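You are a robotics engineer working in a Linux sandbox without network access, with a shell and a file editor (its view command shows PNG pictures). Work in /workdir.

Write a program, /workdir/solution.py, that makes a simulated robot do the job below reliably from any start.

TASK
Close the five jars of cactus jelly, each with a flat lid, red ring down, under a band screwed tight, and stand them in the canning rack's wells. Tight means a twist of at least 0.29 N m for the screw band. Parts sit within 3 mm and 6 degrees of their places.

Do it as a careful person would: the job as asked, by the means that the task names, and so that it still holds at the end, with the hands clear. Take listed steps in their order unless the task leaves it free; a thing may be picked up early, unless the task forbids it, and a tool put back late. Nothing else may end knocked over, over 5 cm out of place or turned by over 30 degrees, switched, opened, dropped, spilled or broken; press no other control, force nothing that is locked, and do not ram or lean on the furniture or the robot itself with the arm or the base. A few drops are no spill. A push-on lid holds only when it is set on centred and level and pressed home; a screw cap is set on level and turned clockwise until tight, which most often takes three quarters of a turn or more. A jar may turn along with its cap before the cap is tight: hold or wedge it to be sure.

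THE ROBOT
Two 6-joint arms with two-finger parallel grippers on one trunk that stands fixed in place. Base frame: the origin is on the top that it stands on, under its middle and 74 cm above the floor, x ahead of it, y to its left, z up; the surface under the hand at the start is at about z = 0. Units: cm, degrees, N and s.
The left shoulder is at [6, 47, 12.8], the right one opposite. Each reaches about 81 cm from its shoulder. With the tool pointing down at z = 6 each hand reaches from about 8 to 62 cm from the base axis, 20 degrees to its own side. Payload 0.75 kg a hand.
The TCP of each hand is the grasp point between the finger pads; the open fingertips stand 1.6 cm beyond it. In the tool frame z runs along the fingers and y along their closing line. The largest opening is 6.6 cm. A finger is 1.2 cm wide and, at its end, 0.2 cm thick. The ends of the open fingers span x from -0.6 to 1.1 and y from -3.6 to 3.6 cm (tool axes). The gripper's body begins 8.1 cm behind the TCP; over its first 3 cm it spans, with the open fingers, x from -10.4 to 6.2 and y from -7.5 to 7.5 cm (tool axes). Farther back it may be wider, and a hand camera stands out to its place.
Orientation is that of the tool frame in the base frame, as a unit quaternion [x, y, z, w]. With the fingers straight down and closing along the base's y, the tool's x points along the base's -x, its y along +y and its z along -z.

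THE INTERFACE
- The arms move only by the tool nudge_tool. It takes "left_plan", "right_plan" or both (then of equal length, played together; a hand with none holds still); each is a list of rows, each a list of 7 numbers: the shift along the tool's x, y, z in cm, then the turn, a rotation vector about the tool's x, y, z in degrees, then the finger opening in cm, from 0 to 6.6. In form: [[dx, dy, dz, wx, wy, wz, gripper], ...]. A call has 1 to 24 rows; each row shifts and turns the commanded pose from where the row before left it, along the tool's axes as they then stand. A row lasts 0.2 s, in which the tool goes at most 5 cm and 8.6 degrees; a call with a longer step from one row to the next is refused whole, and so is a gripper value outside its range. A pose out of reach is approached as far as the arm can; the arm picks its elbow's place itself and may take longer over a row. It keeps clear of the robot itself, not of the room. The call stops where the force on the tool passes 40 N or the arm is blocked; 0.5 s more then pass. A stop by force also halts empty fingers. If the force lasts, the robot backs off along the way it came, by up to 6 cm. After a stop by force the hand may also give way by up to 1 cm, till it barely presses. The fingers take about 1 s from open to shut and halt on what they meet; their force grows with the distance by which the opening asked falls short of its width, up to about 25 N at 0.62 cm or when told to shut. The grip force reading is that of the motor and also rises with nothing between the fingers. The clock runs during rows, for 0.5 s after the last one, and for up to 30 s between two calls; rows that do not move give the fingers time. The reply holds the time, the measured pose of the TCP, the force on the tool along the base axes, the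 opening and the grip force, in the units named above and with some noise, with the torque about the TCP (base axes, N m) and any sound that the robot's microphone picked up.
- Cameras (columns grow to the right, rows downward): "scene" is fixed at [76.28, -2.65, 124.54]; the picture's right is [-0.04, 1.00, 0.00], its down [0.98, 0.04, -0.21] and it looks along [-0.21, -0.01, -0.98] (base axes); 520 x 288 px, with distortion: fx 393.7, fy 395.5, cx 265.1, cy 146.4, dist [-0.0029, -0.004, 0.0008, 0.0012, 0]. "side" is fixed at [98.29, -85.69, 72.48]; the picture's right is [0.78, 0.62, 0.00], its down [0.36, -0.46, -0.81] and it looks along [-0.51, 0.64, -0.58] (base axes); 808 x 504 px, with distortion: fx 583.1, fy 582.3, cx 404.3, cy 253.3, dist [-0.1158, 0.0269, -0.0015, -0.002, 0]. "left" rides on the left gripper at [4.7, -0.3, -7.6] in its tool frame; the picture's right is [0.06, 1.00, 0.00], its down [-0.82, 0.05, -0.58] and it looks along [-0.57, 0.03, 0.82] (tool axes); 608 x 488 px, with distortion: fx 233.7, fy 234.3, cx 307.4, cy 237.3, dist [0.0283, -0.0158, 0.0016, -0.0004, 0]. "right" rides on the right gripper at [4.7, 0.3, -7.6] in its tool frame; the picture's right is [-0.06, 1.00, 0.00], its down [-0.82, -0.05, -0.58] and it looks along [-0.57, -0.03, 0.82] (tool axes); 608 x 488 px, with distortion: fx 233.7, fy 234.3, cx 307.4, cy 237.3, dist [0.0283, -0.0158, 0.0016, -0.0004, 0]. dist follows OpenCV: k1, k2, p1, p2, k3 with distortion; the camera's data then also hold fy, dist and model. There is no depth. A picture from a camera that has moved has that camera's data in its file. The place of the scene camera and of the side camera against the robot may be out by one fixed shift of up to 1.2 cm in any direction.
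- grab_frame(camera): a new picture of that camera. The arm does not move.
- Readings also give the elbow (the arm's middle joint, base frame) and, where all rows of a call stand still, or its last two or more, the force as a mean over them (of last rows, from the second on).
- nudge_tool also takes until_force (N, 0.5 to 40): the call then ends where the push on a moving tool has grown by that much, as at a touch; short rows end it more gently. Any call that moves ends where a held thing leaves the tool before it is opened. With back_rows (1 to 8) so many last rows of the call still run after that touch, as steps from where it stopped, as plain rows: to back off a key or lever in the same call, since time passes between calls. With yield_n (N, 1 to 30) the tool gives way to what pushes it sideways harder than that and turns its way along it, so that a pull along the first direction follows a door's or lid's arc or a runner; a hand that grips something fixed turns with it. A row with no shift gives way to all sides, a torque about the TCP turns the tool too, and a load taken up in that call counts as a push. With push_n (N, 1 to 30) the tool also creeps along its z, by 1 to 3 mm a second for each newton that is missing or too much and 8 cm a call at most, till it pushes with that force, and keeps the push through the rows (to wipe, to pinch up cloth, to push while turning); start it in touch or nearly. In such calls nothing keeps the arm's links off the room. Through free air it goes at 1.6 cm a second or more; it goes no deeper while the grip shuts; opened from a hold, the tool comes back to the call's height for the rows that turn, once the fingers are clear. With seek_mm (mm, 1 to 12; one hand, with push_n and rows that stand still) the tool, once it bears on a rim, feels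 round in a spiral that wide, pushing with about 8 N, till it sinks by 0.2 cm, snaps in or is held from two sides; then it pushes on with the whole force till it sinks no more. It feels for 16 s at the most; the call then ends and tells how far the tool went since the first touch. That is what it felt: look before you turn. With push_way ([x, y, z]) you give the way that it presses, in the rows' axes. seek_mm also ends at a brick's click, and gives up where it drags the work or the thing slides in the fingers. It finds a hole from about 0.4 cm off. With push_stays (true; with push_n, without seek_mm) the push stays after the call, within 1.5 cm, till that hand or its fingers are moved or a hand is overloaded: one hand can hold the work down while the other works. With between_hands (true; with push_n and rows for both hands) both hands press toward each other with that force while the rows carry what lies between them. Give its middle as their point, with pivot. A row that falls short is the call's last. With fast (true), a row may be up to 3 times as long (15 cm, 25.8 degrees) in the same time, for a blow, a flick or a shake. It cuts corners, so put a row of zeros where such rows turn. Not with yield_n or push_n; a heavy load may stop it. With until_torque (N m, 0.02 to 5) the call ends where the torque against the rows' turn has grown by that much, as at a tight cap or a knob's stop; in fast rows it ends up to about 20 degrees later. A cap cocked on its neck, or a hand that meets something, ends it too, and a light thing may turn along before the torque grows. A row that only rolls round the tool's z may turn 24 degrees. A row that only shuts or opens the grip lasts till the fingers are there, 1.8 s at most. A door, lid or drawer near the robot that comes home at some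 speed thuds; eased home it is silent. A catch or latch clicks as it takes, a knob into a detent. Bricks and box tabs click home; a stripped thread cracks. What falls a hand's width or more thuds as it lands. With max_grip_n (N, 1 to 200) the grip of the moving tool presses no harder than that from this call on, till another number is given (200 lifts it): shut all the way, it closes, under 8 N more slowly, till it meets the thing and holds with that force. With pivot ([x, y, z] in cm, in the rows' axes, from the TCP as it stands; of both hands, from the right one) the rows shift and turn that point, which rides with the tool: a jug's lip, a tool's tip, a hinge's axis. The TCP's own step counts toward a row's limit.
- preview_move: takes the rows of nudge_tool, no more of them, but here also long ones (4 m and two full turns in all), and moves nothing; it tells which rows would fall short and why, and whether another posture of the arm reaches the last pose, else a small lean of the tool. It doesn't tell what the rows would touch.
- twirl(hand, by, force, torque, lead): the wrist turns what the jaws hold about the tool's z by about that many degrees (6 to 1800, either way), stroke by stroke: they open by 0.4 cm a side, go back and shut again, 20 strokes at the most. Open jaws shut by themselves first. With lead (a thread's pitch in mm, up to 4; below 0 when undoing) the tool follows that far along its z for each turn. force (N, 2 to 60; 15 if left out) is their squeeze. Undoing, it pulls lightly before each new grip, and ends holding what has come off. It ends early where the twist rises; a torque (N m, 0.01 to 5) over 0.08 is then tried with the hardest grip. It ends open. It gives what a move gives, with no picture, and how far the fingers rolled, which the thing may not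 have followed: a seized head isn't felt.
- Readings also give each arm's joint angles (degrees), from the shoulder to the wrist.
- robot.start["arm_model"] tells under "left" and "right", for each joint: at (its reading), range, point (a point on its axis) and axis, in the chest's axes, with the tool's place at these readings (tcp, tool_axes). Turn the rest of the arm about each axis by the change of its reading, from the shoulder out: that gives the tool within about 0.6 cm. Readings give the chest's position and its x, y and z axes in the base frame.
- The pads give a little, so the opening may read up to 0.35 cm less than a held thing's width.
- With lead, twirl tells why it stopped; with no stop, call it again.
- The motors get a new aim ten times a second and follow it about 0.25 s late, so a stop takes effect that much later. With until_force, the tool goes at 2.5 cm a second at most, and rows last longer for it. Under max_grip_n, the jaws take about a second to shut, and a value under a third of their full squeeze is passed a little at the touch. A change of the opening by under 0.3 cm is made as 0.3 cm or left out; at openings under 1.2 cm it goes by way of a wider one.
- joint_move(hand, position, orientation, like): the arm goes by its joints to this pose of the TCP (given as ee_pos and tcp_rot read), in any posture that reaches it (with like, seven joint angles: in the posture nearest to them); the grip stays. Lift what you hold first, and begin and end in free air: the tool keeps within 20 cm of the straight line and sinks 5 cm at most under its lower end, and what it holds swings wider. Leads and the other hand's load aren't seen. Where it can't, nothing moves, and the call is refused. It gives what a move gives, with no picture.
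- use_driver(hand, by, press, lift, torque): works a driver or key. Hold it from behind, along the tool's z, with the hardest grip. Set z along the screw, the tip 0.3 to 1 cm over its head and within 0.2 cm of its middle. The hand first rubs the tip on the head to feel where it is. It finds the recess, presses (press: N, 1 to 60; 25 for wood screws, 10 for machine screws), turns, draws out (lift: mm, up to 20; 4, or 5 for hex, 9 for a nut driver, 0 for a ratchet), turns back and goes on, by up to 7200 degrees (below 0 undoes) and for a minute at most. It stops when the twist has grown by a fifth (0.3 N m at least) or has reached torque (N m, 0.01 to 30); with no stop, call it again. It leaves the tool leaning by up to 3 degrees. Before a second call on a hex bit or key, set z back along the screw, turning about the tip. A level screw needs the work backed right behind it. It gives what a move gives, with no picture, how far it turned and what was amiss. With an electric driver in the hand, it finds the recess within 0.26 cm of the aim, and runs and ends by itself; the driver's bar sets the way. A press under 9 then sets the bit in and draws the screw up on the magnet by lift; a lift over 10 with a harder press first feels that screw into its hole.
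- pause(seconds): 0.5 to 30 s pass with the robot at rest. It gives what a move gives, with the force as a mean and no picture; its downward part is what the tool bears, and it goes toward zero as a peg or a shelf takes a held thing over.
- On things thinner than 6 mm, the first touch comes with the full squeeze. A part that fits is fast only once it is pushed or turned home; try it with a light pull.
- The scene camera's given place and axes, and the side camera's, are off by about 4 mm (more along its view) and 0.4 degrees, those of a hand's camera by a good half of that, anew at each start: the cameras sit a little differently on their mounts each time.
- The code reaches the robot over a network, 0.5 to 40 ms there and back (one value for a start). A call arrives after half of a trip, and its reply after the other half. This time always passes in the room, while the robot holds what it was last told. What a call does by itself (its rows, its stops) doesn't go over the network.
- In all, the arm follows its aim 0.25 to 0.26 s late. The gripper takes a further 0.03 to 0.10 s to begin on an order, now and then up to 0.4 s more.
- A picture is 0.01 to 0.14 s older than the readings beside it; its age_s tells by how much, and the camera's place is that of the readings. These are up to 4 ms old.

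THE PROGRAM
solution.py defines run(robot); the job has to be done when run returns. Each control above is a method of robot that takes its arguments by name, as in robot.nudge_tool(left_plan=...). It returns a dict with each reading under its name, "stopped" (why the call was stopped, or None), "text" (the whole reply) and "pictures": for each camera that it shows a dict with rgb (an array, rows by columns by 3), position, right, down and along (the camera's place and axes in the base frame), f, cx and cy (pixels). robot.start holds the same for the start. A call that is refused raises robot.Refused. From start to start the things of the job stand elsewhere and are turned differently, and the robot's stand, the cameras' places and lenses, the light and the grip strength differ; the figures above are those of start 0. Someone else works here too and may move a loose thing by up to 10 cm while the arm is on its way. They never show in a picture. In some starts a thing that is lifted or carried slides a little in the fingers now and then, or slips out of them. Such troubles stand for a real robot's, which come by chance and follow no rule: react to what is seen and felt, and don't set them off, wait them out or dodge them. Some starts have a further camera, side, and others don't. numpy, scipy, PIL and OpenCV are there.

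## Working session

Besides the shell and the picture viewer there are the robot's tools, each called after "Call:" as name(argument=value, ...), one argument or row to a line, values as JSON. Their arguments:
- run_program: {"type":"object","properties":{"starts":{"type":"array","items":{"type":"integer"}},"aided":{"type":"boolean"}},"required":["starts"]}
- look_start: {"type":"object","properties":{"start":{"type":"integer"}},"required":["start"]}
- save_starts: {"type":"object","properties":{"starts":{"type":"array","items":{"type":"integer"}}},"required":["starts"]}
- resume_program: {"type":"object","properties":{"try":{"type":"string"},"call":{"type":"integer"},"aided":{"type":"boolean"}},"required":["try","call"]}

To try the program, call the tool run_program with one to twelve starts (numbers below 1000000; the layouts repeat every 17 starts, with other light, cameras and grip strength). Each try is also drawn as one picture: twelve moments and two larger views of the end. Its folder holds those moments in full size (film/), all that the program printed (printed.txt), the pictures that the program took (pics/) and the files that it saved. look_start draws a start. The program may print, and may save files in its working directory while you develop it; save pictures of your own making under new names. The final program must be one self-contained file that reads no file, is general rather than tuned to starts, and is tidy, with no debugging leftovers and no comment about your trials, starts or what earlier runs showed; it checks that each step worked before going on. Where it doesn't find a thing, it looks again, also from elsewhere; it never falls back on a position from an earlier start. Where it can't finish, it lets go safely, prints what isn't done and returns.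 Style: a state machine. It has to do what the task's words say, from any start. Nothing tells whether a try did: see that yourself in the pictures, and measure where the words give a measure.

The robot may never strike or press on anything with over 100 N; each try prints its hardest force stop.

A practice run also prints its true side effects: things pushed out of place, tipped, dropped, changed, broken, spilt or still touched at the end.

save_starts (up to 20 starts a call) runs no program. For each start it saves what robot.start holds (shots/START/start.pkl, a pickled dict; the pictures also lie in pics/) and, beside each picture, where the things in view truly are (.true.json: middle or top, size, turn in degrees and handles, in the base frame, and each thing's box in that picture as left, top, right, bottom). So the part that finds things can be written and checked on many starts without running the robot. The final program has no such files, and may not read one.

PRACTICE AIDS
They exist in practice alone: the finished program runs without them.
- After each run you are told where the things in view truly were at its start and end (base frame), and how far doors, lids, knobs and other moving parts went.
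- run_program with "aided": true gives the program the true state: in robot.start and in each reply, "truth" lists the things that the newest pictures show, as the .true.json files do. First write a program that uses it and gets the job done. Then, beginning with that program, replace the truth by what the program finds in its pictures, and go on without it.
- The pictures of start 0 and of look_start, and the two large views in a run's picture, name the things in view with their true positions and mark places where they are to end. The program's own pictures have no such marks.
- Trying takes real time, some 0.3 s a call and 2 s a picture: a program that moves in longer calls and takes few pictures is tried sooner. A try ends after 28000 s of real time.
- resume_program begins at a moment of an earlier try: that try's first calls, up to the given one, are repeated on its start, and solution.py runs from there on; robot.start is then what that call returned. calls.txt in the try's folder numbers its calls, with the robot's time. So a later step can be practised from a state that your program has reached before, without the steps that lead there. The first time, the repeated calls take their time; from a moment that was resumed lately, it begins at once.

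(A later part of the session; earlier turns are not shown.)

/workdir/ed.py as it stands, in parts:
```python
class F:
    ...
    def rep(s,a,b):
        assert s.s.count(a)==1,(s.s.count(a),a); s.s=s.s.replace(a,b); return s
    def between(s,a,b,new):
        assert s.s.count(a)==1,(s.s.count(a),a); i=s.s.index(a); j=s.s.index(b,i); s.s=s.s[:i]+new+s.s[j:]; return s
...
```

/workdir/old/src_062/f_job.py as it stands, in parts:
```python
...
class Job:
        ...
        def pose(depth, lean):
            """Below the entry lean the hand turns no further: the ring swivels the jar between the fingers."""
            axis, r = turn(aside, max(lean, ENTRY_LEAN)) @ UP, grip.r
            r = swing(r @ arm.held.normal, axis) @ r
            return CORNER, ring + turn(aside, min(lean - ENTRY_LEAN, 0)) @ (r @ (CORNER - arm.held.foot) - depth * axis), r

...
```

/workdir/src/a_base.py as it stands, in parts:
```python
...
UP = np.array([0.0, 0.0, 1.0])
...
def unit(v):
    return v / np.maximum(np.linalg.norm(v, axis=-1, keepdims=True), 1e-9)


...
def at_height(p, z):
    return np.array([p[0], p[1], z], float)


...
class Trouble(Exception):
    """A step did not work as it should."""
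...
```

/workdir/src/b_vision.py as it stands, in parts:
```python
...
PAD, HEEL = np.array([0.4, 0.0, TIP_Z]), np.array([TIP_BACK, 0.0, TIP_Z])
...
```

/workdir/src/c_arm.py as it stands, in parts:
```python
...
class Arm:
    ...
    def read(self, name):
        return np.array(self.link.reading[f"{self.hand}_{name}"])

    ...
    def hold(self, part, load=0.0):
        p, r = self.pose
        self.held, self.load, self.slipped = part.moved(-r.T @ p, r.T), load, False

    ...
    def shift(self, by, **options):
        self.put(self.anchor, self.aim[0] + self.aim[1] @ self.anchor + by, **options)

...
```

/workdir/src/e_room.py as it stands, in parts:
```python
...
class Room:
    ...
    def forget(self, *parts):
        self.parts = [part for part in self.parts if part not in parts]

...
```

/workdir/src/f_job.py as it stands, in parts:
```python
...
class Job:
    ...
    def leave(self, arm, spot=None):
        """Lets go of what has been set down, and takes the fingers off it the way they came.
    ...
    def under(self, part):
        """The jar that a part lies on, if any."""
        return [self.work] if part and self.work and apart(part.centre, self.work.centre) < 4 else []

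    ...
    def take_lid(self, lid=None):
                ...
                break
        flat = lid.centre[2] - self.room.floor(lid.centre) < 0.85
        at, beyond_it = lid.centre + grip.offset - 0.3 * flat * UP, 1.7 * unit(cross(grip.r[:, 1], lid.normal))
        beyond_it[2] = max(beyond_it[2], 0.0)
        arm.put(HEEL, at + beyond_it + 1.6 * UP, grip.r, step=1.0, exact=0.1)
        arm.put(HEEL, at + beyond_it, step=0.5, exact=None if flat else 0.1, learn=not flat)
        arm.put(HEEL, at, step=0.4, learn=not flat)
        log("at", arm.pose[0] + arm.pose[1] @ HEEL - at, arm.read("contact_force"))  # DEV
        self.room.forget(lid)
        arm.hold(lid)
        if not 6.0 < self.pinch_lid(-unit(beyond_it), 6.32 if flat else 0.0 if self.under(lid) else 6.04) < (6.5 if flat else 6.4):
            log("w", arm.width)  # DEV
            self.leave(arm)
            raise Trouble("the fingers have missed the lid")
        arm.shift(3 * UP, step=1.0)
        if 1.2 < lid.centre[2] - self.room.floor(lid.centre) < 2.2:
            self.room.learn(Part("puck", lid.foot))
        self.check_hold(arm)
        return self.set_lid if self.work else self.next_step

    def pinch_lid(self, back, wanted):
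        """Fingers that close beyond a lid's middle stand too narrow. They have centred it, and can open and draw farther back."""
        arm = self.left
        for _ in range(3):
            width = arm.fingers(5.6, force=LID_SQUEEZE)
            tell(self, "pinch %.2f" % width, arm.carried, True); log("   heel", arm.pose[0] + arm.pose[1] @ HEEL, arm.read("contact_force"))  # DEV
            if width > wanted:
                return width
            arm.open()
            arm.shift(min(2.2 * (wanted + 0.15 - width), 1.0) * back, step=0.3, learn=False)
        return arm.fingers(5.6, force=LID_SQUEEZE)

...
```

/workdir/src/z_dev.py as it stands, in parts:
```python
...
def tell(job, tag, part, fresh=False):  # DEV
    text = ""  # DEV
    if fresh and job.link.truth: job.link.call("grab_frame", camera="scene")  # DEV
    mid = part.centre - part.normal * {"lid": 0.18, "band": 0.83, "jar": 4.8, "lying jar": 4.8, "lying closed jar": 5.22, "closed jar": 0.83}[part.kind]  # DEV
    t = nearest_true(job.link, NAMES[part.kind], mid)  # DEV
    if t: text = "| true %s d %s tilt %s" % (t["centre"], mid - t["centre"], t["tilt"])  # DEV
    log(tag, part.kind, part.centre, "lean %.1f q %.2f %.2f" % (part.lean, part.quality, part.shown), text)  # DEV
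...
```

```bash
cd /workdir && sed -n 1034,1390p src/f_job.py; cat src/a_base.py | sed -n 1,40p; cat w/flat.py
```

```text
    def set_lid(self):
        arm = self.left
        self.over_jar("jar")
        self.lower_on_jar(LID_RISE + 0.1, 1.4)
        self.leave(arm)
        return self.inspect_station

    def take_band(self, band=None, then=None):
        def grips(band):
            return band_grips(arm.facing(band.centre) + self.change, band.normal)

        arm = self.left
        band, grip = self.choose("band", band, grips)
        arm.travel(PAD, band.centre + 4.5 * UP + 0.5 * grip.ahead, grip.r)
        band = self.recheck(band)
        arm.opening = 2.6
        grip = self.best_grip(arm, [band], grips, self.under(band))[1]
        arm.travel(PAD, band.centre + grip.offset + 2 * band.normal, grip.r, (band, *self.under(band)), exact=0.12)
        arm.put(PAD, band.centre + grip.offset, step=0.6, exact=0.08)
        if not 0.4 < arm.fingers(0.0) < 1.3:
            log("w", arm.width)  # DEV
            raise Trouble("the fingers have missed the band's wall")
        self.room.forget(band)
        arm.hold(band)
        arm.shift(3 * UP, step=1.0)
        self.check_hold(arm)
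        return then or (self.inspect_station if self.under(band) else self.set_band)

    def set_band(self):
        """A band fits the lid closely. Where its wall comes to rest on the lid, it is lifted and tried a little to one side."""
        arm = self.left
        for beside in (0 * UP, 0 * UP, *0.13 * spokes(UP, 3)):
            self.over_jar("lid")
            self.lower_on_jar(BAND_RISE, 0.8, beside)
            self.check_hold(arm)
            log("set", beside, arm.carried.centre - self.work.centre, "%.1f" % arm.carried.lean, arm.read("contact_force"))  # DEV
            if arm.carried.foot[2] + 3.45 * np.sin(arm.carried.lean * RADIAN) < self.work.centre[2] + LID_RISE - 0.22:
                self.leave(arm)
                return self.inspect_station
            arm.shift(1.6 * UP, step=0.5, learn=False)
        raise Trouble("the band catches on the lid")

    def tighten(self, band):
        """One stroke of the wrist. Where the fingertips have slid on a band that is down, they take a firmer hold."""
        jar = self.work
        if jar.strokes >= MOST_STROKES:
            jar.tight, self.slack_bands = True, self.slack_bands + 1
            return self.inspect_closed_jar
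        down = jar.strokes > 0 and band.centre[2] - jar.centre[2] < 0.65
        jar.wedged = down and not jar.wedged and (len(jar.twists) > 2 or jar.strokes > 3)
        stroke = (WedgedStroke if jar.wedged else Stroke)(self.left, band, jar, self.feel, 15 if down else 30)
        stroke.press()
        stroke.turn()
        stroke.lift()
        log("twists" + " wedged" * int(jar.wedged), np.array(jar.twists), self.feel.free_twist, self.feel.offset)  # DEV
        jar.tight = twist_of(jar.twists) > TIGHT + 0.03
        if jar.tight:
            print(f"Band {len(self.stowed) + 1} has taken a twist of {twist_of(jar.twists):.2f} N m.")
        return self.inspect_station

    # ------------------------------------------------------------ standing it in the rack

    def take_closed_jar(self, well, arm, pitch):
        self.tried.append((well, arm, pitch))
        self.make_way_for(arm).open()
        self.check_rack(arm, well)
        jar = self.work.closed
        grip = self.best_grip(arm, [jar], lambda jar: root_grips(arm.facing(jar.centre), pitch), (self.work, self.room.rack))[1]
        self.lift_closed_jar(arm, grip, pitch)
        return partial(self.stow, arm, well, pitch)

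    def right_closed_jar(self):
        """A closed jar that leans is taken along its own axis, from whichever side has room, and stood up."""
        jar, stops = self.work.closed, ((0.0, 0.0), (0.0, 5.0), (-6.0, 10.0))
        ways = [(arm, grip, pitch) for arm, pitch, yaw in itertools.product(self.arms, (44, 32, 54), range(0, 360, 72))
                for grip in root_grips(yaw, pitch, jar.normal, stops)]
        rooms = [min(self.room_for(arm, jar, grip, [self.work]), BERTH) - 0.3 * self.tried.count((arm, pitch)) for arm, grip, pitch in ways]
        arm, grip, pitch = ways[int(np.argmax(rooms))]
        log("askew", arm.hand, pitch, grip.r[:, 2], max(rooms))  # DEV
        if max(rooms) < -0.4:
            self.room.forget(self.work)
            return partial(self.push_clear, self.room.learn(Part("lying closed jar", jar.centre, jar.normal)))
        self.tried.append((arm, pitch))
        self.make_way_for(arm).open()
        self.lift_closed_jar(arm, grip, pitch)
        return partial(self.bring_jar, arm)

    def lift_closed_jar(self, arm, grip, pitch):
        jar = self.work.closed
        up, clear = jar.normal, max(jar.normal @ grip.r @ (ROOT - PAD), 0.0)
        for back, rise, reach, spare in ((6.0, 5.0, 2.0, []), (0.07 * (pitch - 30), max(2.5, 0.15 * pitch - 6.8), 0.8, [self.work])):
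            arm.travel(ROOT, jar.centre - back * grip.ahead + (clear + rise) * up, grip.r, spare, exact=0.15)
            band = locate(arm.look(), "band", jar.centre, up, reach, 0.4 * reach, 2.0)
            log("closed", band.centre - jar.centre, "q %.2f %.2f" % (band.quality, band.shown))  # DEV
            if not seen_well(band, 0.28 if spare and size(band.centre - jar.centre) < 0.45 else 0.4):
                raise Trouble("the closed jar is not where it was")
            jar.centre = band.centre
        arm.put(ROOT, jar.centre + (clear + 0.3) * up, step=0.7, exact=0.06)
        arm.put(ROOT, jar.centre + 0.3 * up, step=0.35, exact=0.1)
        arm.put(ROOT, jar.centre + grip.offset, step=0.3)
        log("at", arm.pose[0] + arm.pose[1] @ ROOT - jar.centre - grip.offset, arm.read("contact_force"))  # DEV
        if size(arm.pose[0] + arm.pose[1] @ ROOT - jar.centre - grip.offset) > 0.7:
            raise Trouble("the fingers do not get round the closed jar")
        if not 5.9 < arm.fingers(5.0) < 6.5:
            log("w", arm.width)  # DEV
            raise Trouble("the fingers have missed the closed jar")
        self.room.forget(self.work)
        arm.hold(jar, JAR_WEIGHT)
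        arm.held.centre -= EY * arm.held.centre[1]
        arm.shift(4.2 * unit(up + UP), step=0.6)

    def check_rack(self, arm, well):
        """Measures the rack from where the hand will come to this well; if it has been moved, finds it again."""
        room, free = self.room, [k for k in range(WELLS) if k not in self.stowed]
        for distance, pitch, yaw in ((19, 35, 0), (22, 40, 15), (16, 45, -15)):
            shot = arm.view(wells_of(room.rack)[well], distance, pitch, yaw=yaw + self.change)
            for jar in (self.work, *self.stowed.values()):
                shot.hide_ahead(jar.outline(), 3)
            wells = wells_in(shot, room.rack, free)
            if well in wells or len(wells) > 2:
                break
        else:
            self.move_rack(find_rack(arm.view(at_height(room.rack.origin, WELL_HEIGHT), 30, 20), room.rack, 11.0))
            raise Trouble("the well is not where it was")
        before = wells_of(room.rack)[well]  # DEV
        self.move_rack(rack_through({k: ring.centre for k, ring in wells.items()},
                                    [ring.quality * (2 if k == well else 1) for k, ring in wells.items()], room.rack))
        log("well", well, wells_of(room.rack)[well], "moved", wells_of(room.rack)[well] - before, well in wells and wells[well].centre - wells_of(room.rack)[well], {k: round(float(w.quality), 2) for k, w in wells.items()})  # DEV

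    def move_rack(self, rack):
        self.room.rack = rack
        for well, jar in self.stowed.items():
            jar.centre = self.jar_in(well).centre

    def stow(self, arm, well, pitch):
        """The jar hides its ring from the camera, so the hand feels whether it goes in, and tries beside if not."""
        ring, foot = wells_of(self.room.rack)[well], arm.held.foot
        with arm.unladen():
            grip = self.best_grip(arm, [self.jar_in(well)], lambda jar: root_grips(arm.facing(ring), pitch), [self.room.rack])[1]
        arm.travel(foot, ring + 3.2 * UP, levelled(grip.r, arm.held), exact=0.25)
        drift = np.interp(arm.q[2], (42, 62), (0.2, 0.0))  # a stretched arm sinks outward
        for ahead, aside in ((0.1, 0), (-0.35, 0), (0.1, 0.55), (0.1, -0.55), (0.6, 0), (1.1, 0)):
            place = ring + (ahead - drift) * grip.ahead + aside * cross(UP, grip.ahead)
            if self.goes_in(arm, place):
                break
        else:
            raise Trouble("the jar does not go into its ring")
        for give in (0.2, 0.6, 0.6):
            spot = at_height(place + np.clip(arm.carried.foot - place, -give, give), RACK_FLOOR)
            if arm.rub(foot, spot - 0.2 * UP):
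                break
        log("down", arm.carried.foot - spot, "F", arm.read("contact_force"))  # DEV
        if arm.carried.foot[2] > ring[2] - 0.3:
            raise Trouble("the jar does not go down in its ring")
        self.leave(arm, spot)
        return self.inspect_closed_jar

    def goes_in(self, arm, place):
        """Lowers the jar's foot at a place on the level of the rings, as long as it meets little force. If it rests there, lifts it."""
        arm.put(arm.held.foot, place + 0.8 * UP, step=0.5, exact=0.07)
        for depth in (1.5, 2.2, 2.8):
            arm.rub(arm.held.foot, place - depth * UP)
            sunk = place[2] - arm.carried.foot[2]
            log("probe", depth, "foot", arm.carried.foot - place, "F", arm.read("contact_force"), arm.width, arm.q[2])  # DEV
            if sunk > 0.7:
                return True
            if arm.read("contact_force")[2] > 5 + 12 * max(sunk, 0):
                break
        if sunk < -0.5:
            raise Trouble("something is in the way above the ring")
        return not arm.rub(arm.held.foot, place + 0.8 * UP, 0.5) and arm.carried.foot[2] < place[2] - 0.3

    def inspect_closed_jar(self):
        """Sees where the closed jar stands. Once it is in its well, looks over the station for the next."""
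        band = self.top_of_work(self.busy)[0]
        self.work.normal = band.normal if band.lean > 6 else UP
        self.work.centre = band.centre - (CLOSED_HEIGHT - JAR_HEIGHT) * self.work.normal
        if band.lean > 6:
            self.setbacks += 1
            return self.right_closed_jar if self.setbacks <= MOST_SETBACKS else self.finish
        stands_in = next((well for well in range(WELLS) if apart(band.centre, self.jar_in(well).centre) < 1.0
                          and abs(band.centre[2] - self.jar_in(well).centre[2]) < 0.5), None)
        well, arm, pitch = self.plan(self.work.closed, stands_in)[0][1:]
        if well != stands_in:
            return partial(self.take_closed_jar, well, arm, pitch)
        self.stowed[well] = self.room.learn(self.jar_in(well))
        self.work, self.tried, self.setbacks = None, [], 0
        if len(self.stowed) < WELLS:
            self.notice(self.busy.view(self.station, 26, 20), ("lid", "band"))
        return self.next_step

    # ------------------------------------------------------------ troubles, and the end

    def recover(self, trouble):
        print("Trouble:", trouble)
        self.troubles, self.setbacks = self.troubles + 1, self.setbacks + 1
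        if HALT: return None  # DEV
        if self.troubles > MOST_TROUBLES + 3 or self.setbacks > MOST_SETBACKS + 3:
            for arm in self.arms:
                arm.release()
            return self.report
        return self.regroup

    def regroup(self):
        """Gets the hands clear, finds out what they still hold, and picks the job up from there."""
        for arm in self.arms:
            if arm.held and not arm.gripping:
                if arm.held.kind not in ("lid", "band") and self.work:
                    self.place_work(arm.carried.middle, lost=True)
                arm.held, arm.load = None, 0.0
            arm.withdraw()
        given_up = self.troubles > MOST_TROUBLES or self.setbacks > MOST_SETBACKS
        for arm in self.arms:
            if arm.held and arm.held.kind not in ("lid", "band"):
                self.work = self.work or Work(arm.carried.centre)
                arm.load = JAR_WEIGHT
                return partial(self.bring_jar, arm, self.setbacks > 2)
        if self.left.held and (given_up or self.setbacks > 3):
            return self.put_aside
        if given_up:
            return self.finish
        if self.station is None:
            return self.survey
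        return self.next_step if self.work and (self.work.lost or self.work.tight) else self.take_stock

    def take_stock(self):
        if self.work:
            self.work.top = self.top_of_work(self.make_way_for(self.left))[0].kind
        for arm in self.arms:
            self.search(arm)
        return self.next_step

    def finish(self):
        if self.left.held:
            self.put_aside()
        for arm in (self.busy, *self.arms):
            arm.park()
        return self.report

    def report(self):
        undone = WELLS - len(self.stowed)
        print(f"Not done: {undone} of the jars do not stand closed in the rack." if undone else "All jars stand closed in the rack.")
        if self.slack_bands:
            print(f"Not done: {self.slack_bands} of the bands did not reach the twist that counts as tight.")


class Feel:
    """What turning loose bands has shown: the twist that friction takes, and how far a band's axis is from where it is seen."""

    def __init__(self):
        self.twists, self.offset = [], np.zeros(3)

    @property
    def free_twist(self):
        return np.median(self.twists or 0.15)

    def find_axis(self, misses):
        """Fingertips that stand off a band's middle are carried round its axis. The misses are given by the roll."""
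        circle = np.c_[np.ones(len(misses)), np.exp(-1j * RADIAN * np.array(list(misses)))]
        axis = np.linalg.lstsq(circle, np.array(list(misses.values())) @ [1, 1j, 0], rcond=None)[0][0]
        self.offset = np.clip(self.offset + [axis.real, axis.imag, 0], -0.3, 0.3)


class Stroke:
    """Turns a band by friction: the open fingertips press on its flange while the wrist rolls."""

    POINT, OPENING, DEPTH = np.array([0.2, 0.0, TIP_Z]), 6.25, 0.0
    FIRST, LAST, LIGHT, FIRM = -162.0, 160.0, 18.0, 28.0

    def __init__(self, arm, band, jar, feel, stride):
        self.arm, self.jar, self.feel, self.centre, self.yaw = arm, jar, feel, band.centre, arm.facing(band.centre)
        self.roll, self.stride, self.force, self.lopsided = self.FIRST, stride, 0.0, 0.0
        self.shift, self.tilt, self.miss = np.zeros((3, 3))

    @property
    def going(self):
        """Whether the fingertips are still in their place and the band can do with more."""
        return self.roll < self.LAST and size(self.miss[:2]) < 0.65 and twist_of(self.jar.twists) < TIGHT + 0.08

    def command(self, roll, force):
        arm, r = self.arm, to_matrix(self.tilt) @ attitude(self.yaw, 0.0, roll)
        near = arm.q + np.eye(6)[5] * (self.roll - roll) * np.sign(arm.model.axes[5, 2])
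        q = arm.model.solve(self.centre + self.shift - r @ self.POINT, r, near, self.POINT)[0]
        return q + arm.lead(q, np.array([0, 1, 1, 0, 0, 0]) * min(force / 4, 1), force)

    def step(self, by, force):
        """Rolls on, then trims the pose by what is felt. Gives the twist against the roll."""
        arm, count = self.arm, max(2, int(abs(by) / 8) + 1)
        commands = [self.command(self.roll + by * k / count, self.force + (force - self.force) * k / count) for k in range(1, count + 1)]
        arm.send(commands + commands[-1:] * 3)
        self.roll, self.force = self.roll + by, force
        (p, r), torque = arm.pose, arm.read("ft_torque")
        self.miss, self.lopsided = p + r @ self.POINT - self.centre, torque @ r[:, 0]
        self.tilt += 0.3 * r[:, 0] * self.lopsided
        self.shift = np.r_[self.shift[:2] - 0.3 * self.miss[:2], self.miss[2]]
        log("  roll %4d %2d" % (self.roll, force), "e", self.miss, "F", arm.read("contact_force"), "T", torque @ r, "w %.2f" % arm.width, angles(self))  # DEV
        return -float(torque @ r[:, 2])

    def press(self):
        arm, r = self.arm, attitude(self.yaw, 0.0, self.FIRST)
        arm.travel(self.POINT, self.centre + 3 * UP, r, exact=0.15)
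        band = locate(arm.look(), "band", self.centre, UP, 1.0, 0.5, 3.0)
        log("band", band.centre - self.centre, band.quality)  # DEV
        if not seen_well(band):
            raise Trouble("the band is not where it was")
        self.centre = band.centre + self.feel.offset
        arm.fingers(self.OPENING)
        arm.put(self.POINT, self.centre + 0.6 * UP, step=0.8, exact=0.06)
        arm.put(self.POINT, self.centre - self.DEPTH * UP, step=0.2, learn=False)
        self.jar.strokes += 1
        self.step(0, 8.0)
        self.step(0, self.LIGHT)

    def lift(self):
        self.step(0, 0.0)
        self.arm.put(self.POINT, self.centre + 3 * UP, attitude(self.yaw, 0.0, self.roll), step=1.0)

    def turn(self):
        """Where the band is stiff, the hand goes on in short steps and presses harder."""
        twists, feel, first = self.jar.twists, self.feel, self.jar.strokes == 1
        misses, firm_steps, most = {}, 2 * bool(twists), len(twists) + 10
        while self.going and len(twists) < most:
            twist = self.step(min(10 if firm_steps else self.stride, self.LAST - self.roll), self.FIRM if firm_steps else self.LIGHT)
            firm_steps = max(firm_steps - 1, 0)
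            if first and self.roll < self.FIRST + 130:
                feel.twists.append(twist)
            elif twist > feel.free_twist + 0.12:
                twists.append(twist - feel.free_twist)
                firm_steps = 2
            if not twists:
                misses[self.roll] = self.miss
        if first and len(misses) > 4:
            feel.find_axis(misses)


class WedgedStroke(Stroke):
    """The fingertips press on the lid, inside the flange, and are spread against the flange's edge."""

    POINT, OPENING, DEPTH = PAD, 4.6, 0.2

    def turn(self):
        for count in range(10):
            self.step(3, self.FIRM)
            if count and abs(self.lopsided) < 0.35:
                self.arm.fingers(6.0)
                while self.going and self.roll < self.FIRST + 100 and self.arm.width < 5.3:
                    self.jar.twists.append(self.step(6, self.FIRM) - self.feel.free_twist)
                self.arm.fingers(self.OPENING)
                break


def run(robot):
    job = Job(robot)
    job.run(job.survey)
import copy
import itertools
from contextlib import contextmanager, suppress
from functools import cache, partial

import cv2
import numpy as np
from scipy.optimize import least_squares
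from scipy.spatial.transform import Rotation

RADIAN = np.pi / 180
UP = np.array([0.0, 0.0, 1.0])
EX, EY = np.array([1.0, 0.0, 0.0]), np.array([0.0, 1.0, 0.0])


# ---------------------------------------------------------------- geometry

def unit(v):
    return v / np.maximum(np.linalg.norm(v, axis=-1, keepdims=True), 1e-9)


def size(v):
    return float(np.linalg.norm(v))


def cross(a, b):
    return a[..., [1, 2, 0]] * b[..., [2, 0, 1]] - a[..., [2, 0, 1]] * b[..., [1, 2, 0]]


def turn(axis, degrees):
    x, y, z = axis
    skew = np.array([[0, -z, y], [z, 0, -x], [-y, x, 0]], float)
    a = np.radians(degrees)
    return np.eye(3) + np.sin(a) * skew + (1 - np.cos(a)) * skew @ skew


def to_matrix(vector):
    return turn(unit(np.asarray(vector, float)), size(vector))


import lib
from lib import *
def flat_test(robot):
    job = Job(robot); LINK[0] = job.link
    arm = job.left
    for a in (job.right, job.left): a.park()
    job.room.fit(job.scene(), [a.shoulder for a in job.arms])
    job.calibrate(arm); job.search(arm)
    job.station = job.room.mat.world([-12.6, -16.3, 1.0])
    job.take_lid(); job.put_aside()
    lid = min(job.loose("lid"), key=lambda p: p.centre[2])
    for k in range(5):
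        job.setbacks = k
        lib.log("== try", k)
        try:
            job.take_lid(lid)
            lib.log("OK")
            spot = at_height(lid.centre, 1.0)
            lid = job.room.learn(job.set_down(arm, spot))
        except Trouble as t:
            lib.log("FAIL", t)
            arm.held = None; arm.withdraw()
            job.notice(arm.view(lid.centre, 22, 10), ("lid", "band"))
            lid = min(job.loose("lid"), key=lambda p: p.centre[2])
lib.dev_run = flat_test
```

```bash
cd /workdir && ls runs | grep -E "^13[6-9]"; for d in runs/138_*; do echo == $d; grep -E "== try|pinch|heel|hold|OK|FAIL|^ *at|w " $d/log.txt | cut -c1-200 | head -80; done; grep -n "HEEL *=" -B3 -A3 src/*.py | head -30; cat src/z_dev.py | grep -n "def tell" -A22
```

```text
136_start282
136_start286
137_start280
137_start285
138_start280
138_start285
== runs/138_start280
37 new lid [64.05 21.43  2.26] lean 1.8 q 0.44 0.60 | true [63.8, 21.9, 2.4] d [ 0.26 -0.47 -0.32] tilt 0
50 pinch 6.20 lid [52.87 16.69  2.61] lean 0.9 q 0.69 1.00 | true [52.8, 16.7, 2.4] d [ 0.07 -0.01  0.03] tilt 0
50    heel [53.91 15.92  1.45] [ 3.9 -2.7 -0.1]
52 hold lid q 0.42 0.85 moved [ 0.01 -0.07  0.03] 0.5 w 6.2 7.4 ahead/up [-1.25  1.19] True
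52 hold lid q 0.39 0.85 moved [ 0.07 -0.12  0.04] 0.6 w 6.2 7.4 ahead/up [-1.18  1.2 ] True
52 hold lid q 0.39 0.85 moved [ 0.07 -0.12  0.04] 0.6 w 6.2 7.4 ahead/up [-1.18  1.2 ] True
52 hold lid [53.19 16.69  5.6 ] lean 1.4 q 0.42 0.85 | true [53.1, 16.8, 5.4] d [ 0.1  -0.11  0.02] tilt 1
56 hold lid q 0.53 0.85 moved [ 0.03 -0.03 -0.  ] 0.4 w 6.2 7.6 ahead/up [-1.18  1.22] True
56 hold lid [50.61 27.74  5.03] lean 0.3 q 0.53 0.85 | true [50.5, 27.8, 4.7] d [ 0.11 -0.06  0.15] tilt 1
63 == try 0
73 pinch 6.04 lid [50.99 27.7   1.49] lean 0.6 q 0.71 1.00 | true [50.8, 27.8, 1.2] d [ 0.19 -0.11  0.11] tilt 0
73    heel [52.1  27.26  1.35] [ 7.1 -3.1  0.5]
77 pinch 6.50 lid [49.96 27.97  1.48] lean 0.6 q 0.71 1.00 | true [50.4, 27.8, 1.2] d [-0.44  0.17  0.1 ] tilt 0
77    heel [51.07 27.54  1.35] [2.4 0.6 1.8]
77 w 6.5
83 FAIL the fingers have missed the lid
87 new lid [50.6  27.75  1.48] lean 1.3 q 0.83 1.00 | true [50.4, 27.8, 1.2] d [ 0.2  -0.06  0.1 ] tilt 0
87 == try 1
96 pinch 5.94 lid [50.5  27.83  1.48] lean 0.4 q 0.67 1.00 | true [50.4, 27.9, 1.2] d [ 0.1  -0.07  0.1 ] tilt 0
96    heel [51.8  27.35  1.34] [ 8.8 -2.9  0.8]
100 pinch 6.50 lid [49.64 28.09  1.5 ] lean 0.6 q 0.67 1.00 | true [50.3, 27.9, 1.2] d [-0.66  0.19  0.12] tilt 0
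100    heel [50.93 27.62  1.36] [ 7.1 -3.5 -0.6]
100 w 6.5
106 FAIL the fingers have missed the lid
110 new lid [50.58 27.88  1.43] lean 1.8 q 0.83 1.00 | true [50.3, 27.9, 1.2] d [ 0.28 -0.03  0.05] tilt 0
110 == try 2
117 pinch 5.74 lid [50.39 27.81  1.52] lean 0.5 q 0.56 1.00 | true [49.8, 27.9, 1.2] d [ 0.59 -0.09  0.14] tilt 0
117    heel [51.52 27.57  1.38] [ 5.9 -2.   0.1]
122 pinch 6.14 lid [49.7  28.03  1.51] lean 0.9 q 0.56 1.00 | true [49.6, 28.0, 1.2] d [0.11 0.03 0.13] tilt 0
122    heel [50.83 27.78  1.37] [ 8.9 -2.3  0.1]
126 pinch 6.47 lid [48.86 28.08  1.53] lean 0.4 q 0.56 1.00 | true [49.4, 27.9, 1.2] d [-0.53  0.18  0.15] tilt 0
126    heel [49.99 27.82  1.38] [ 4.3 -2.3  0.7]
128 hold lid q 0.61 0.96 moved [ 0.68 -0.19  0.04] 0.5 w 6.47 8.0 ahead/up [-0.45  0.2 ] True
128 hold lid [49.45 27.95  4.08] lean 1.0 q 0.61 0.96 | true [49.3, 28.0, 3.7] d [ 0.14 -0.04  0.2 ] tilt 1
128 OK
130 hold lid q 0.55 0.97 moved [ 0.01 -0.   -0.07] 0.4 w 6.47 8.6 ahead/up [-0.44  0.12] True
130 hold lid [50.69 27.82  4.14] lean 0.4 q 0.55 0.97 | true [50.5, 27.9, 3.8] d [ 0.19 -0.08  0.16] tilt 0
139 == try 3
149 pinch 5.64 lid [50.61 27.98  1.46] lean 0.4 q 0.71 1.00 | true [50.0, 28.2, 1.2] d [ 0.61 -0.22  0.08] tilt 0
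149    heel [51.58 27.09  1.32] [ 5.4 -2.9  1.7]
153 pinch 6.34 lid [49.91 28.69  1.47] lean 0.5 q 0.71 1.00 | true [50.0, 28.4, 1.2] d [-0.09  0.29  0.09] tilt 0
153    heel [50.88 27.8   1.33] [ 5.8 -2.9  1.3]
155 hold lid q 0.70 0.97 moved [ 0.3  -0.33  0.06] 0.3 w 6.34 7.4 ahead/up [-0.87  0.22] True
155 hold lid [49.83 28.5   3.92] lean 1.1 q 0.70 0.97 | true [49.6, 28.5, 3.6] d [0.23 0.01 0.14] tilt 1
155 OK
157 hold lid q 0.52 0.97 moved [ 0.03 -0.04 -0.02] 0.5 w 6.34 7.9 ahead/up [-0.83  0.19] True
157 hold lid [50.73 27.78  4.09] lean 0.8 q 0.52 0.97 | true [50.5, 27.8, 3.8] d [ 0.23 -0.02  0.11] tilt 0
165 == try 4
175 pinch 5.97 lid [50.41 27.8   1.51] lean 0.9 q 0.53 1.00 | true [50.1, 27.9, 1.2] d [ 0.31 -0.09  0.13] tilt 0
175    heel [51.55 27.8   1.38] [ 3.4 -1.5  0.3]
179 pinch 6.47 lid [49.57 27.93  1.48] lean 1.5 q 0.53 1.00 | true [50.0, 27.9, 1.2] d [-0.43  0.03  0.1 ] tilt 0
179    heel [50.7  27.93  1.35] [ 4.9 -1.3 -0.4]
181 hold lid q 0.27 0.94 moved [0.3  0.04 0.29] 1.7 w 6.47 7.2 ahead/up [-0.83  0.43] True
181 hold lid q 0.16 0.89 moved [0.14 0.1  0.59] 2.3 w 6.47 7.2 ahead/up [-1.    0.73] True
181 hold lid q 0.26 0.86 moved [1.09 0.11 1.39] 19.1 w 6.47 7.2 ahead/up [-0.05  1.53] True
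181 FAIL the lid does not sit in the fingers as it should
186 new lid [49.07 27.73  1.44] lean 1.3 q 0.81 1.00 | true [48.8, 27.8, 1.2] d [ 0.27 -0.07  0.06] tilt 0
== runs/138_start285
41 pinch 6.12 lid [52.21 15.96  2.76] lean 0.7 q 0.70 1.00 | true [52.8, 15.8, 2.4] d [-0.59  0.16  0.18] tilt 0
41    heel [53.63 15.19  1.6 ] [ 4.8 -2.2  0. ]
43 hold lid q 0.64 0.88 moved [ 0.05  0.08 -0.09] 1.0 w 6.12 7.5 ahead/up [-1.61  1.07] True
43 hold lid [52.18 16.02  5.67] lean 0.6 q 0.64 0.88 | true [52.7, 15.7, 5.4] d [-0.52  0.31  0.09] tilt 1
47 hold lid q 0.57 0.88 moved [-0.09 -0.08  0.04] 0.7 w 6.12 7.8 ahead/up [-1.71  1.11] True
47 hold lid [44.72 29.09  5.04] lean 0.6 q 0.57 0.88 | true [45.3, 28.8, 4.7] d [-0.58  0.29  0.16] tilt 1
55 == try 0
68 pinch 6.06 lid [44.73 29.15  1.51] lean 0.8 q 0.80 1.00 | true [45.3, 28.8, 1.2] d [-0.57  0.35  0.13] tilt 0
68    heel [45.91 28.57  1.23] [ 4.  -2.6  1.3]
72 pinch 6.50 lid [43.91 29.56  1.55] lean 1.0 q 0.80 1.00 | true [45.1, 29.0, 1.2] d [-1.19  0.56  0.17] tilt 0
72    heel [45.08 28.98  1.27] [ 3.7 -3.   0.9]
72 w 6.5
78 FAIL the fingers have missed the lid
82 new lid [44.42 29.26  1.63] lean 1.4 q 0.83 1.00 | true [45.0, 29.0, 1.2] d [-0.59  0.26  0.25] tilt 0
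82 == try 1
93 pinch 6.18 lid [44.41 29.28  1.46] lean 1.1 q 0.83 1.00 | true [45.0, 28.9, 1.2] d [-0.59  0.38  0.08] tilt 0
93    heel [45.45 28.78  1.23] [ 5.  -2.1  0.1]
97 pinch 6.50 lid [43.8  29.41  1.47] lean 1.1 q 0.83 1.00 | true [44.9, 28.9, 1.2] d [-1.11  0.51  0.09] tilt 0
97    heel [44.83 28.9   1.24] [ 6.2 -4.3  0.7]
97 w 6.5
103 FAIL the fingers have missed the lid
107 new lid [44.28 29.16  1.64] lean 1.5 q 0.79 1.00 | true [44.9, 28.9, 1.2] d [-0.63  0.25  0.26] tilt 0
107 == try 2
117 pinch 6.03 lid [44.15 29.12  1.46] lean 1.0 q 0.79 1.00 | true [44.6, 28.9, 1.2] d [-0.45  0.21  0.08] tilt 0
117    heel [45.33 28.91  1.24] [ 6.5 -1.7  1.1]
121 pinch 6.50 lid [43.27 29.22  1.48] lean 1.2 q 0.79 1.00 | true [44.5, 28.8, 1.2] d [-1.23  0.42  0.1 ] tilt 0
121    heel [44.44 29.02  1.26] [ 7.1 -1.8  0.7]
121 w 6.5
127 FAIL the fingers have missed the lid
131 new lid [43.81 29.02  1.71] lean 1.7 q 0.84 1.00 | true [44.4, 28.7, 1.2] d [-0.6   0.32  0.33] tilt 0
131 == try 3
140 pinch 6.06 lid [43.8  29.06  1.48] lean 1.0 q 0.80 1.00 | true [44.4, 28.9, 1.2] d [-0.61  0.16  0.1 ] tilt 0
140    heel [44.89 28.31  1.23] [ 4.6 -4.   0.9]
144 pinch 6.47 lid [42.83 29.58  1.51] lean 1.2 q 0.80 1.00 | true [44.1, 29.0, 1.2] d [-1.27  0.59  0.13] tilt 0
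144    heel [43.93 28.84  1.25] [ 3.1 -2.4  0.1]
146 hold lid q 0.75 0.96 moved [ 0.65 -0.38  0.01] 0.8 w 6.47 7.9 ahead/up [-0.58  0.28] True
146 hold lid [43.57 29.3   4.07] lean 0.7 q 0.75 0.96 | true [44.1, 29.1, 3.7] d [-0.53  0.21  0.19] tilt 1
146 OK
148 hold lid q 0.70 0.96 moved [-0.02  0.   -0.01] 0.1 w 6.47 7.4 ahead/up [-0.6   0.27] True
148 hold lid [43.46 29.25  4.08] lean 0.5 q 0.70 0.96 | true [44.0, 29.0, 3.7] d [-0.55  0.25  0.2 ] tilt 0
157 == try 4
167 pinch 6.09 lid [43.72 29.    1.54] lean 0.7 q 0.71 1.00 | true [44.1, 28.4, 1.2] d [-0.38  0.6   0.16] tilt 0
167    heel [44.79 28.66  1.31] [ 4.8 -1.6  0. ]
171 pinch 6.50 lid [42.86 29.06  1.55] lean 0.8 q 0.71 1.00 | true [43.8, 28.4, 1.2] d [-0.94  0.66  0.17] tilt 0
171    heel [43.93 28.72  1.31] [ 6.2 -3.1  0.7]
171 w 6.5
177 FAIL the fingers have missed the lid
181 new lid [43.14 28.5   1.62] lean 1.6 q 0.84 1.00 | true [43.8, 28.2, 1.2] d [-0.66  0.3   0.24] tilt 0
src/b_vision.py-35-# A finger in the tool frame, y counted outward from its pad.
src/b_vision.py-36-TIP_Z, TIP_FRONT, TIP_BACK, TIP_THICK = 1.56, -0.09, 0.88, 0.21
src/b_vision.py-37-FRONT_EDGE, BACK_EDGE = np.array([-1.09, 0.30, -3.0]), np.array([0.30, 0.64, -1.5])
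src/b_vision.py:38:PAD, HEEL = np.array([0.4, 0.0, TIP_Z]), np.array([TIP_BACK, 0.0, TIP_Z])
src/b_vision.py-39-# The open fingertips are too close for a jar, but the fingers' back edges spread: here they fit its neck, and its band.
src/b_vision.py-40-WAIST, ROOT = np.array([1.28, 0.0, -0.44]), np.array([1.88, 0.0, -3.44])
src/b_vision.py-41-BLADE = np.array([1.44, 0.0, -1.25])  # and here its body, when it lies
16:def tell(job, tag, part, fresh=False):  # DEV
17-    text = ""  # DEV
18-    if fresh and job.link.truth: job.link.call("grab_frame", camera="scene")  # DEV
19-    mid = part.centre - part.normal * {"lid": 0.18, "band": 0.83, "jar": 4.8, "lying jar": 4.8, "lying closed jar": 5.22, "closed jar": 0.83}[part.kind]  # DEV
20-    t = nearest_true(job.link, NAMES[part.kind], mid)  # DEV
21-    if t: text = "| true %s d %s tilt %s" % (t["centre"], mid - t["centre"], t["tilt"])  # DEV
22-    log(tag, part.kind, part.centre, "lean %.1f q %.2f %.2f" % (part.lean, part.quality, part.shown), text)  # DEV
23-def angles(stroke):  # DEV
24-    link = stroke.arm.link  # DEV
25-    if not link.truth or not WATCH: return ""  # DEV
26-    link.call("grab_frame", camera="side" if "side" in WATCH else "scene")  # DEV
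27-    j, b = nearest_true(link, "jelly jar", stroke.centre), nearest_true(link, "screw band", stroke.centre)  # DEV
28-    return "jar %s %s band %s %s" % (j["centre"], j["yaw"], b["centre"], b["yaw"])  # DEV
29-WATCH = ""  # DEV
30-def checkpoint(job, state):  # DEV
31-    LINK[0] = job.link  # DEV
32-    name = getattr(state, "func", state).__name__  # DEV
33-    log("==", name, "t %.0f real %.0f" % (job.link.reading["t"], time.time() - T0))  # DEV
34-    robot, reading = job.link.robot, job.link.reading  # DEV
35-    plays = [a.__dict__.pop("play", None) for a in (job.left, job.right)]  # DEV
36-    job.link.robot, job.link.reading = None, {k: v for k, v in reading.items() if k != "pictures"}  # DEV
37-    known = [a.known for a in (job.left, job.right)]  # DEV
38-    job.left.known = job.right.known = (None, None)  # DEV
```

```bash
cd /workdir && ls runs/138_start280/pics | sed -n 1,200p | tr '\n' ' '; cat w/cs.py
```

```text
000_left.json 000_left.png 000_right.json 000_right.png 000_scene.json 000_scene.png 000_side.json 000_side.png 004_scene.json 004_scene.png 006_left.json 006_left.png 009_left.json 009_left.png 011_left.json 011_left.png 014_left.json 014_left.png 016_left.json 016_left.png 019_left.json 019_left.png 021_left.json 021_left.png 024_left.json 024_left.png 028_left.json 028_left.png 031_left.json 031_left.png 033_left.json 033_left.png 037_left.json 037_left.png 040_left.json 040_left.png 042_left.json 042_left.png 045_left.json 045_left.png 047_left.json 047_left.png 050_left.json 050_left.png 062_scene.json 062_scene.png 064_left.json 064_left.png 069_left.json 069_left.png 081_left.json 081_left.png 090_scene.json 090_scene.png 094_scene.json 094_scene.png 105_left.json 105_left.png 108_left.json 108_left.png 116_scene.json 116_scene.png 120_scene.json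 120_scene.png 131_left.json 131_left.png 133_left.json 133_left.png 139_scene.json 139_scene.png 144_scene.json 144_scene.png 148_scene.json 148_scene.png 150_left.json 150_left.png 152_left.json 152_left.png 165_left.json 165_left.png 173_scene.json 173_scene.png 177_scene.json 177_scene.png 179_left.json 179_left.png 181_left.json 181_left.png 193_left.json 193_left.png 201_scene.json 201_scene.png 205_scene.json 205_scene.png 207_left.json 207_left.png 212_left.json 212_left.png import sys,cv2,numpy as np,glob
run,cols,z=sys.argv[1],int(sys.argv[2]),float(sys.argv[3])
ims=[]
for n in sys.argv[4].split(','):
    f=glob.glob('runs/%s/pics/%03d_*.png'%(run,int(n)))[0]
    im=cv2.imread(f); im=cv2.resize(im,(int(608*z),int(488*z)),interpolation=cv2.INTER_AREA)
    cv2.putText(im,f.split('/')[-1],(3,14),0,0.5,(0,255,0),1); ims.append(im)
while len(ims)%cols: ims.append(ims[0]*0)
cv2.imwrite('w/a.png',np.vstack([np.hstack(ims[i:i+cols]) for i in range(0,len(ims),cols)]))
```

```bash
cd /workdir && python w/cs.py 138_start280 2 1.0 150,179,207,212
```

```text
(no output)
```

View /workdir/w/a.png

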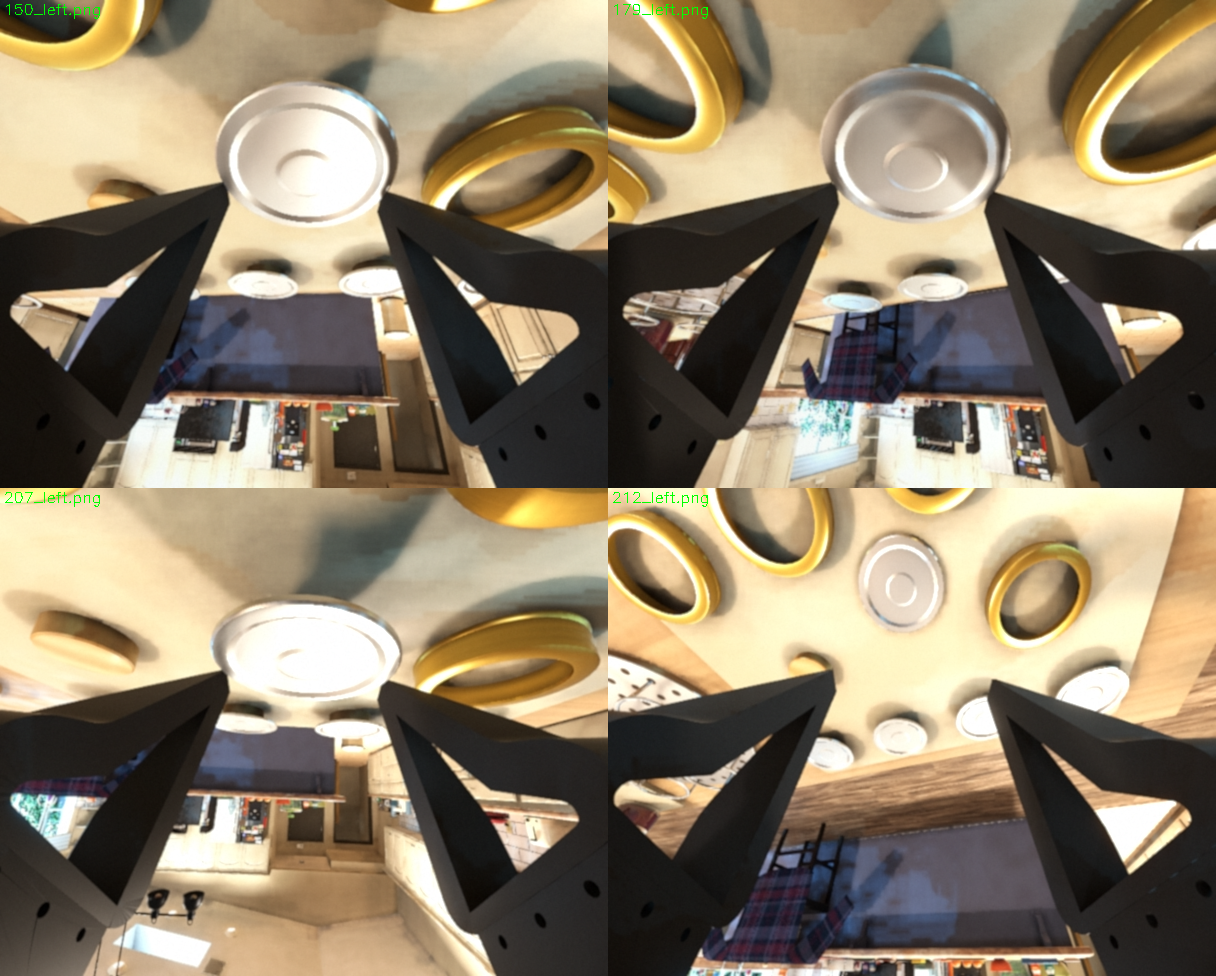

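```bash
cd /workdir && python - <<'E'
from ed import F
with F('f_job.py') as f:
    f.between('''        self.room.forget(lid)
        arm.hold(lid)
        if not 6.0 < self.pinch_lid(''','''        arm.shift(3 * UP, step=1.0)
        if 1.2 < lid.centre[2]''','''        self.room.forget(lid)
        width = self.pinch_lid(-unit(beyond_it), 6.32 if flat else 0.0 if self.under(lid) else 6.04)
        if flat:
            short = np.interp(width, (6.0, 6.34, 6.47), (1.3, 0.85, 0.5))
            lid.centre = at_height(arm.pose[0] + arm.pose[1] @ HEEL - short * unit(beyond_it), lid.centre[2])
        arm.hold(lid)
        tell(self, "pinched %.2f" % width, arm.carried, True)  # DEV
        if not 6.0 < width < (6.4 if self.under(lid) else 6.56):
            self.leave(arm)
            raise Trouble("the fingers have missed the lid")
''')
    f.rep('''            tell(self, "pinch %.2f" % width, arm.carried, True); log("   heel", arm.pose[0] + arm.pose[1] @ HEEL, arm.read("contact_force"))  # DEV
''','''            log("pinch", width, "heel", arm.pose[0] + arm.pose[1] @ HEEL, arm.read("contact_force"))  # DEV
''')
E
cat ed.py; sed -n 958,995p src/f_job.py; grep -h "hold lid" runs/1[0-3]*/log.txt | grep -o "w 6\.[0-9]*" | sort | uniq -c
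```

```text
class F:
    def __init__(s,p): s.p='/workdir/src/'+p; s.s=open(s.p).read()
    def rep(s,a,b):
        assert s.s.count(a)==1,(s.s.count(a),a); s.s=s.s.replace(a,b); return s
    def between(s,a,b,new):
        assert s.s.count(a)==1,(s.s.count(a),a); i=s.s.index(a); j=s.s.index(b,i); s.s=s.s[:i]+new+s.s[j:]; return s
    def __enter__(s): return s
    def __exit__(s,t,*a):
        if t is None: open(s.p,'w').write(s.s)
            if size(to_vector(grip.r @ arm.aim[1].T)) < 30:
                break
        flat = lid.centre[2] - self.room.floor(lid.centre) < 0.85
        at, beyond_it = lid.centre + grip.offset - 0.3 * flat * UP, 1.7 * unit(cross(grip.r[:, 1], lid.normal))
        beyond_it[2] = max(beyond_it[2], 0.0)
        arm.put(HEEL, at + beyond_it + 1.6 * UP, grip.r, step=1.0, exact=0.1)
        arm.put(HEEL, at + beyond_it, step=0.5, exact=None if flat else 0.1, learn=not flat)
        arm.put(HEEL, at, step=0.4, learn=not flat)
        log("at", arm.pose[0] + arm.pose[1] @ HEEL - at, arm.read("contact_force"))  # DEV
        self.room.forget(lid)
        width = self.pinch_lid(-unit(beyond_it), 6.32 if flat else 0.0 if self.under(lid) else 6.04)
        if flat:
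            short = np.interp(width, (6.0, 6.34, 6.47), (1.3, 0.85, 0.5))
            lid.centre = at_height(arm.pose[0] + arm.pose[1] @ HEEL - short * unit(beyond_it), lid.centre[2])
        arm.hold(lid)
        tell(self, "pinched %.2f" % width, arm.carried, True)  # DEV
        if not 6.0 < width < (6.4 if self.under(lid) else 6.56):
            self.leave(arm)
            raise Trouble("the fingers have missed the lid")
        arm.shift(3 * UP, step=1.0)
        if 1.2 < lid.centre[2] - self.room.floor(lid.centre) < 2.2:
            self.room.learn(Part("puck", lid.foot))
        self.check_hold(arm)
        return self.set_lid if self.work else self.next_step

    def pinch_lid(self, back, wanted):
        """Fingers that close beyond a lid's middle stand too narrow. They have centred it, and can open and draw farther back."""
        arm = self.left
        for _ in range(3):
            width = arm.fingers(5.6, force=LID_SQUEEZE)
            log("pinch", width, "heel", arm.pose[0] + arm.pose[1] @ HEEL, arm.read("contact_force"))  # DEV
            if width > wanted:
                return width
            arm.open()
            arm.shift(min(2.2 * (wanted + 0.15 - width), 1.0) * back, step=0.3, learn=False)
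        return arm.fingers(5.6, force=LID_SQUEEZE)

    def nudge_lid(self, lid):
      6 w 6.05
      3 w 6.11
      2 w 6.12
      4 w 6.14
      8 w 6.16
      5 w 6.17
      4 w 6.18
     16 w 6.19
     25 w 6.2
      8 w 6.21
      8 w 6.22
     21 w 6.23
     18 w 6.24
     24 w 6.25
     53 w 6.26
      6 w 6.27
      2 w 6.28
      6 w 6.29
      3 w 6.3
      5 w 6.31
      5 w 6.32
      2 w 6.34
      1 w 6.35
      4 w 6.38
      7 w 6.47
```

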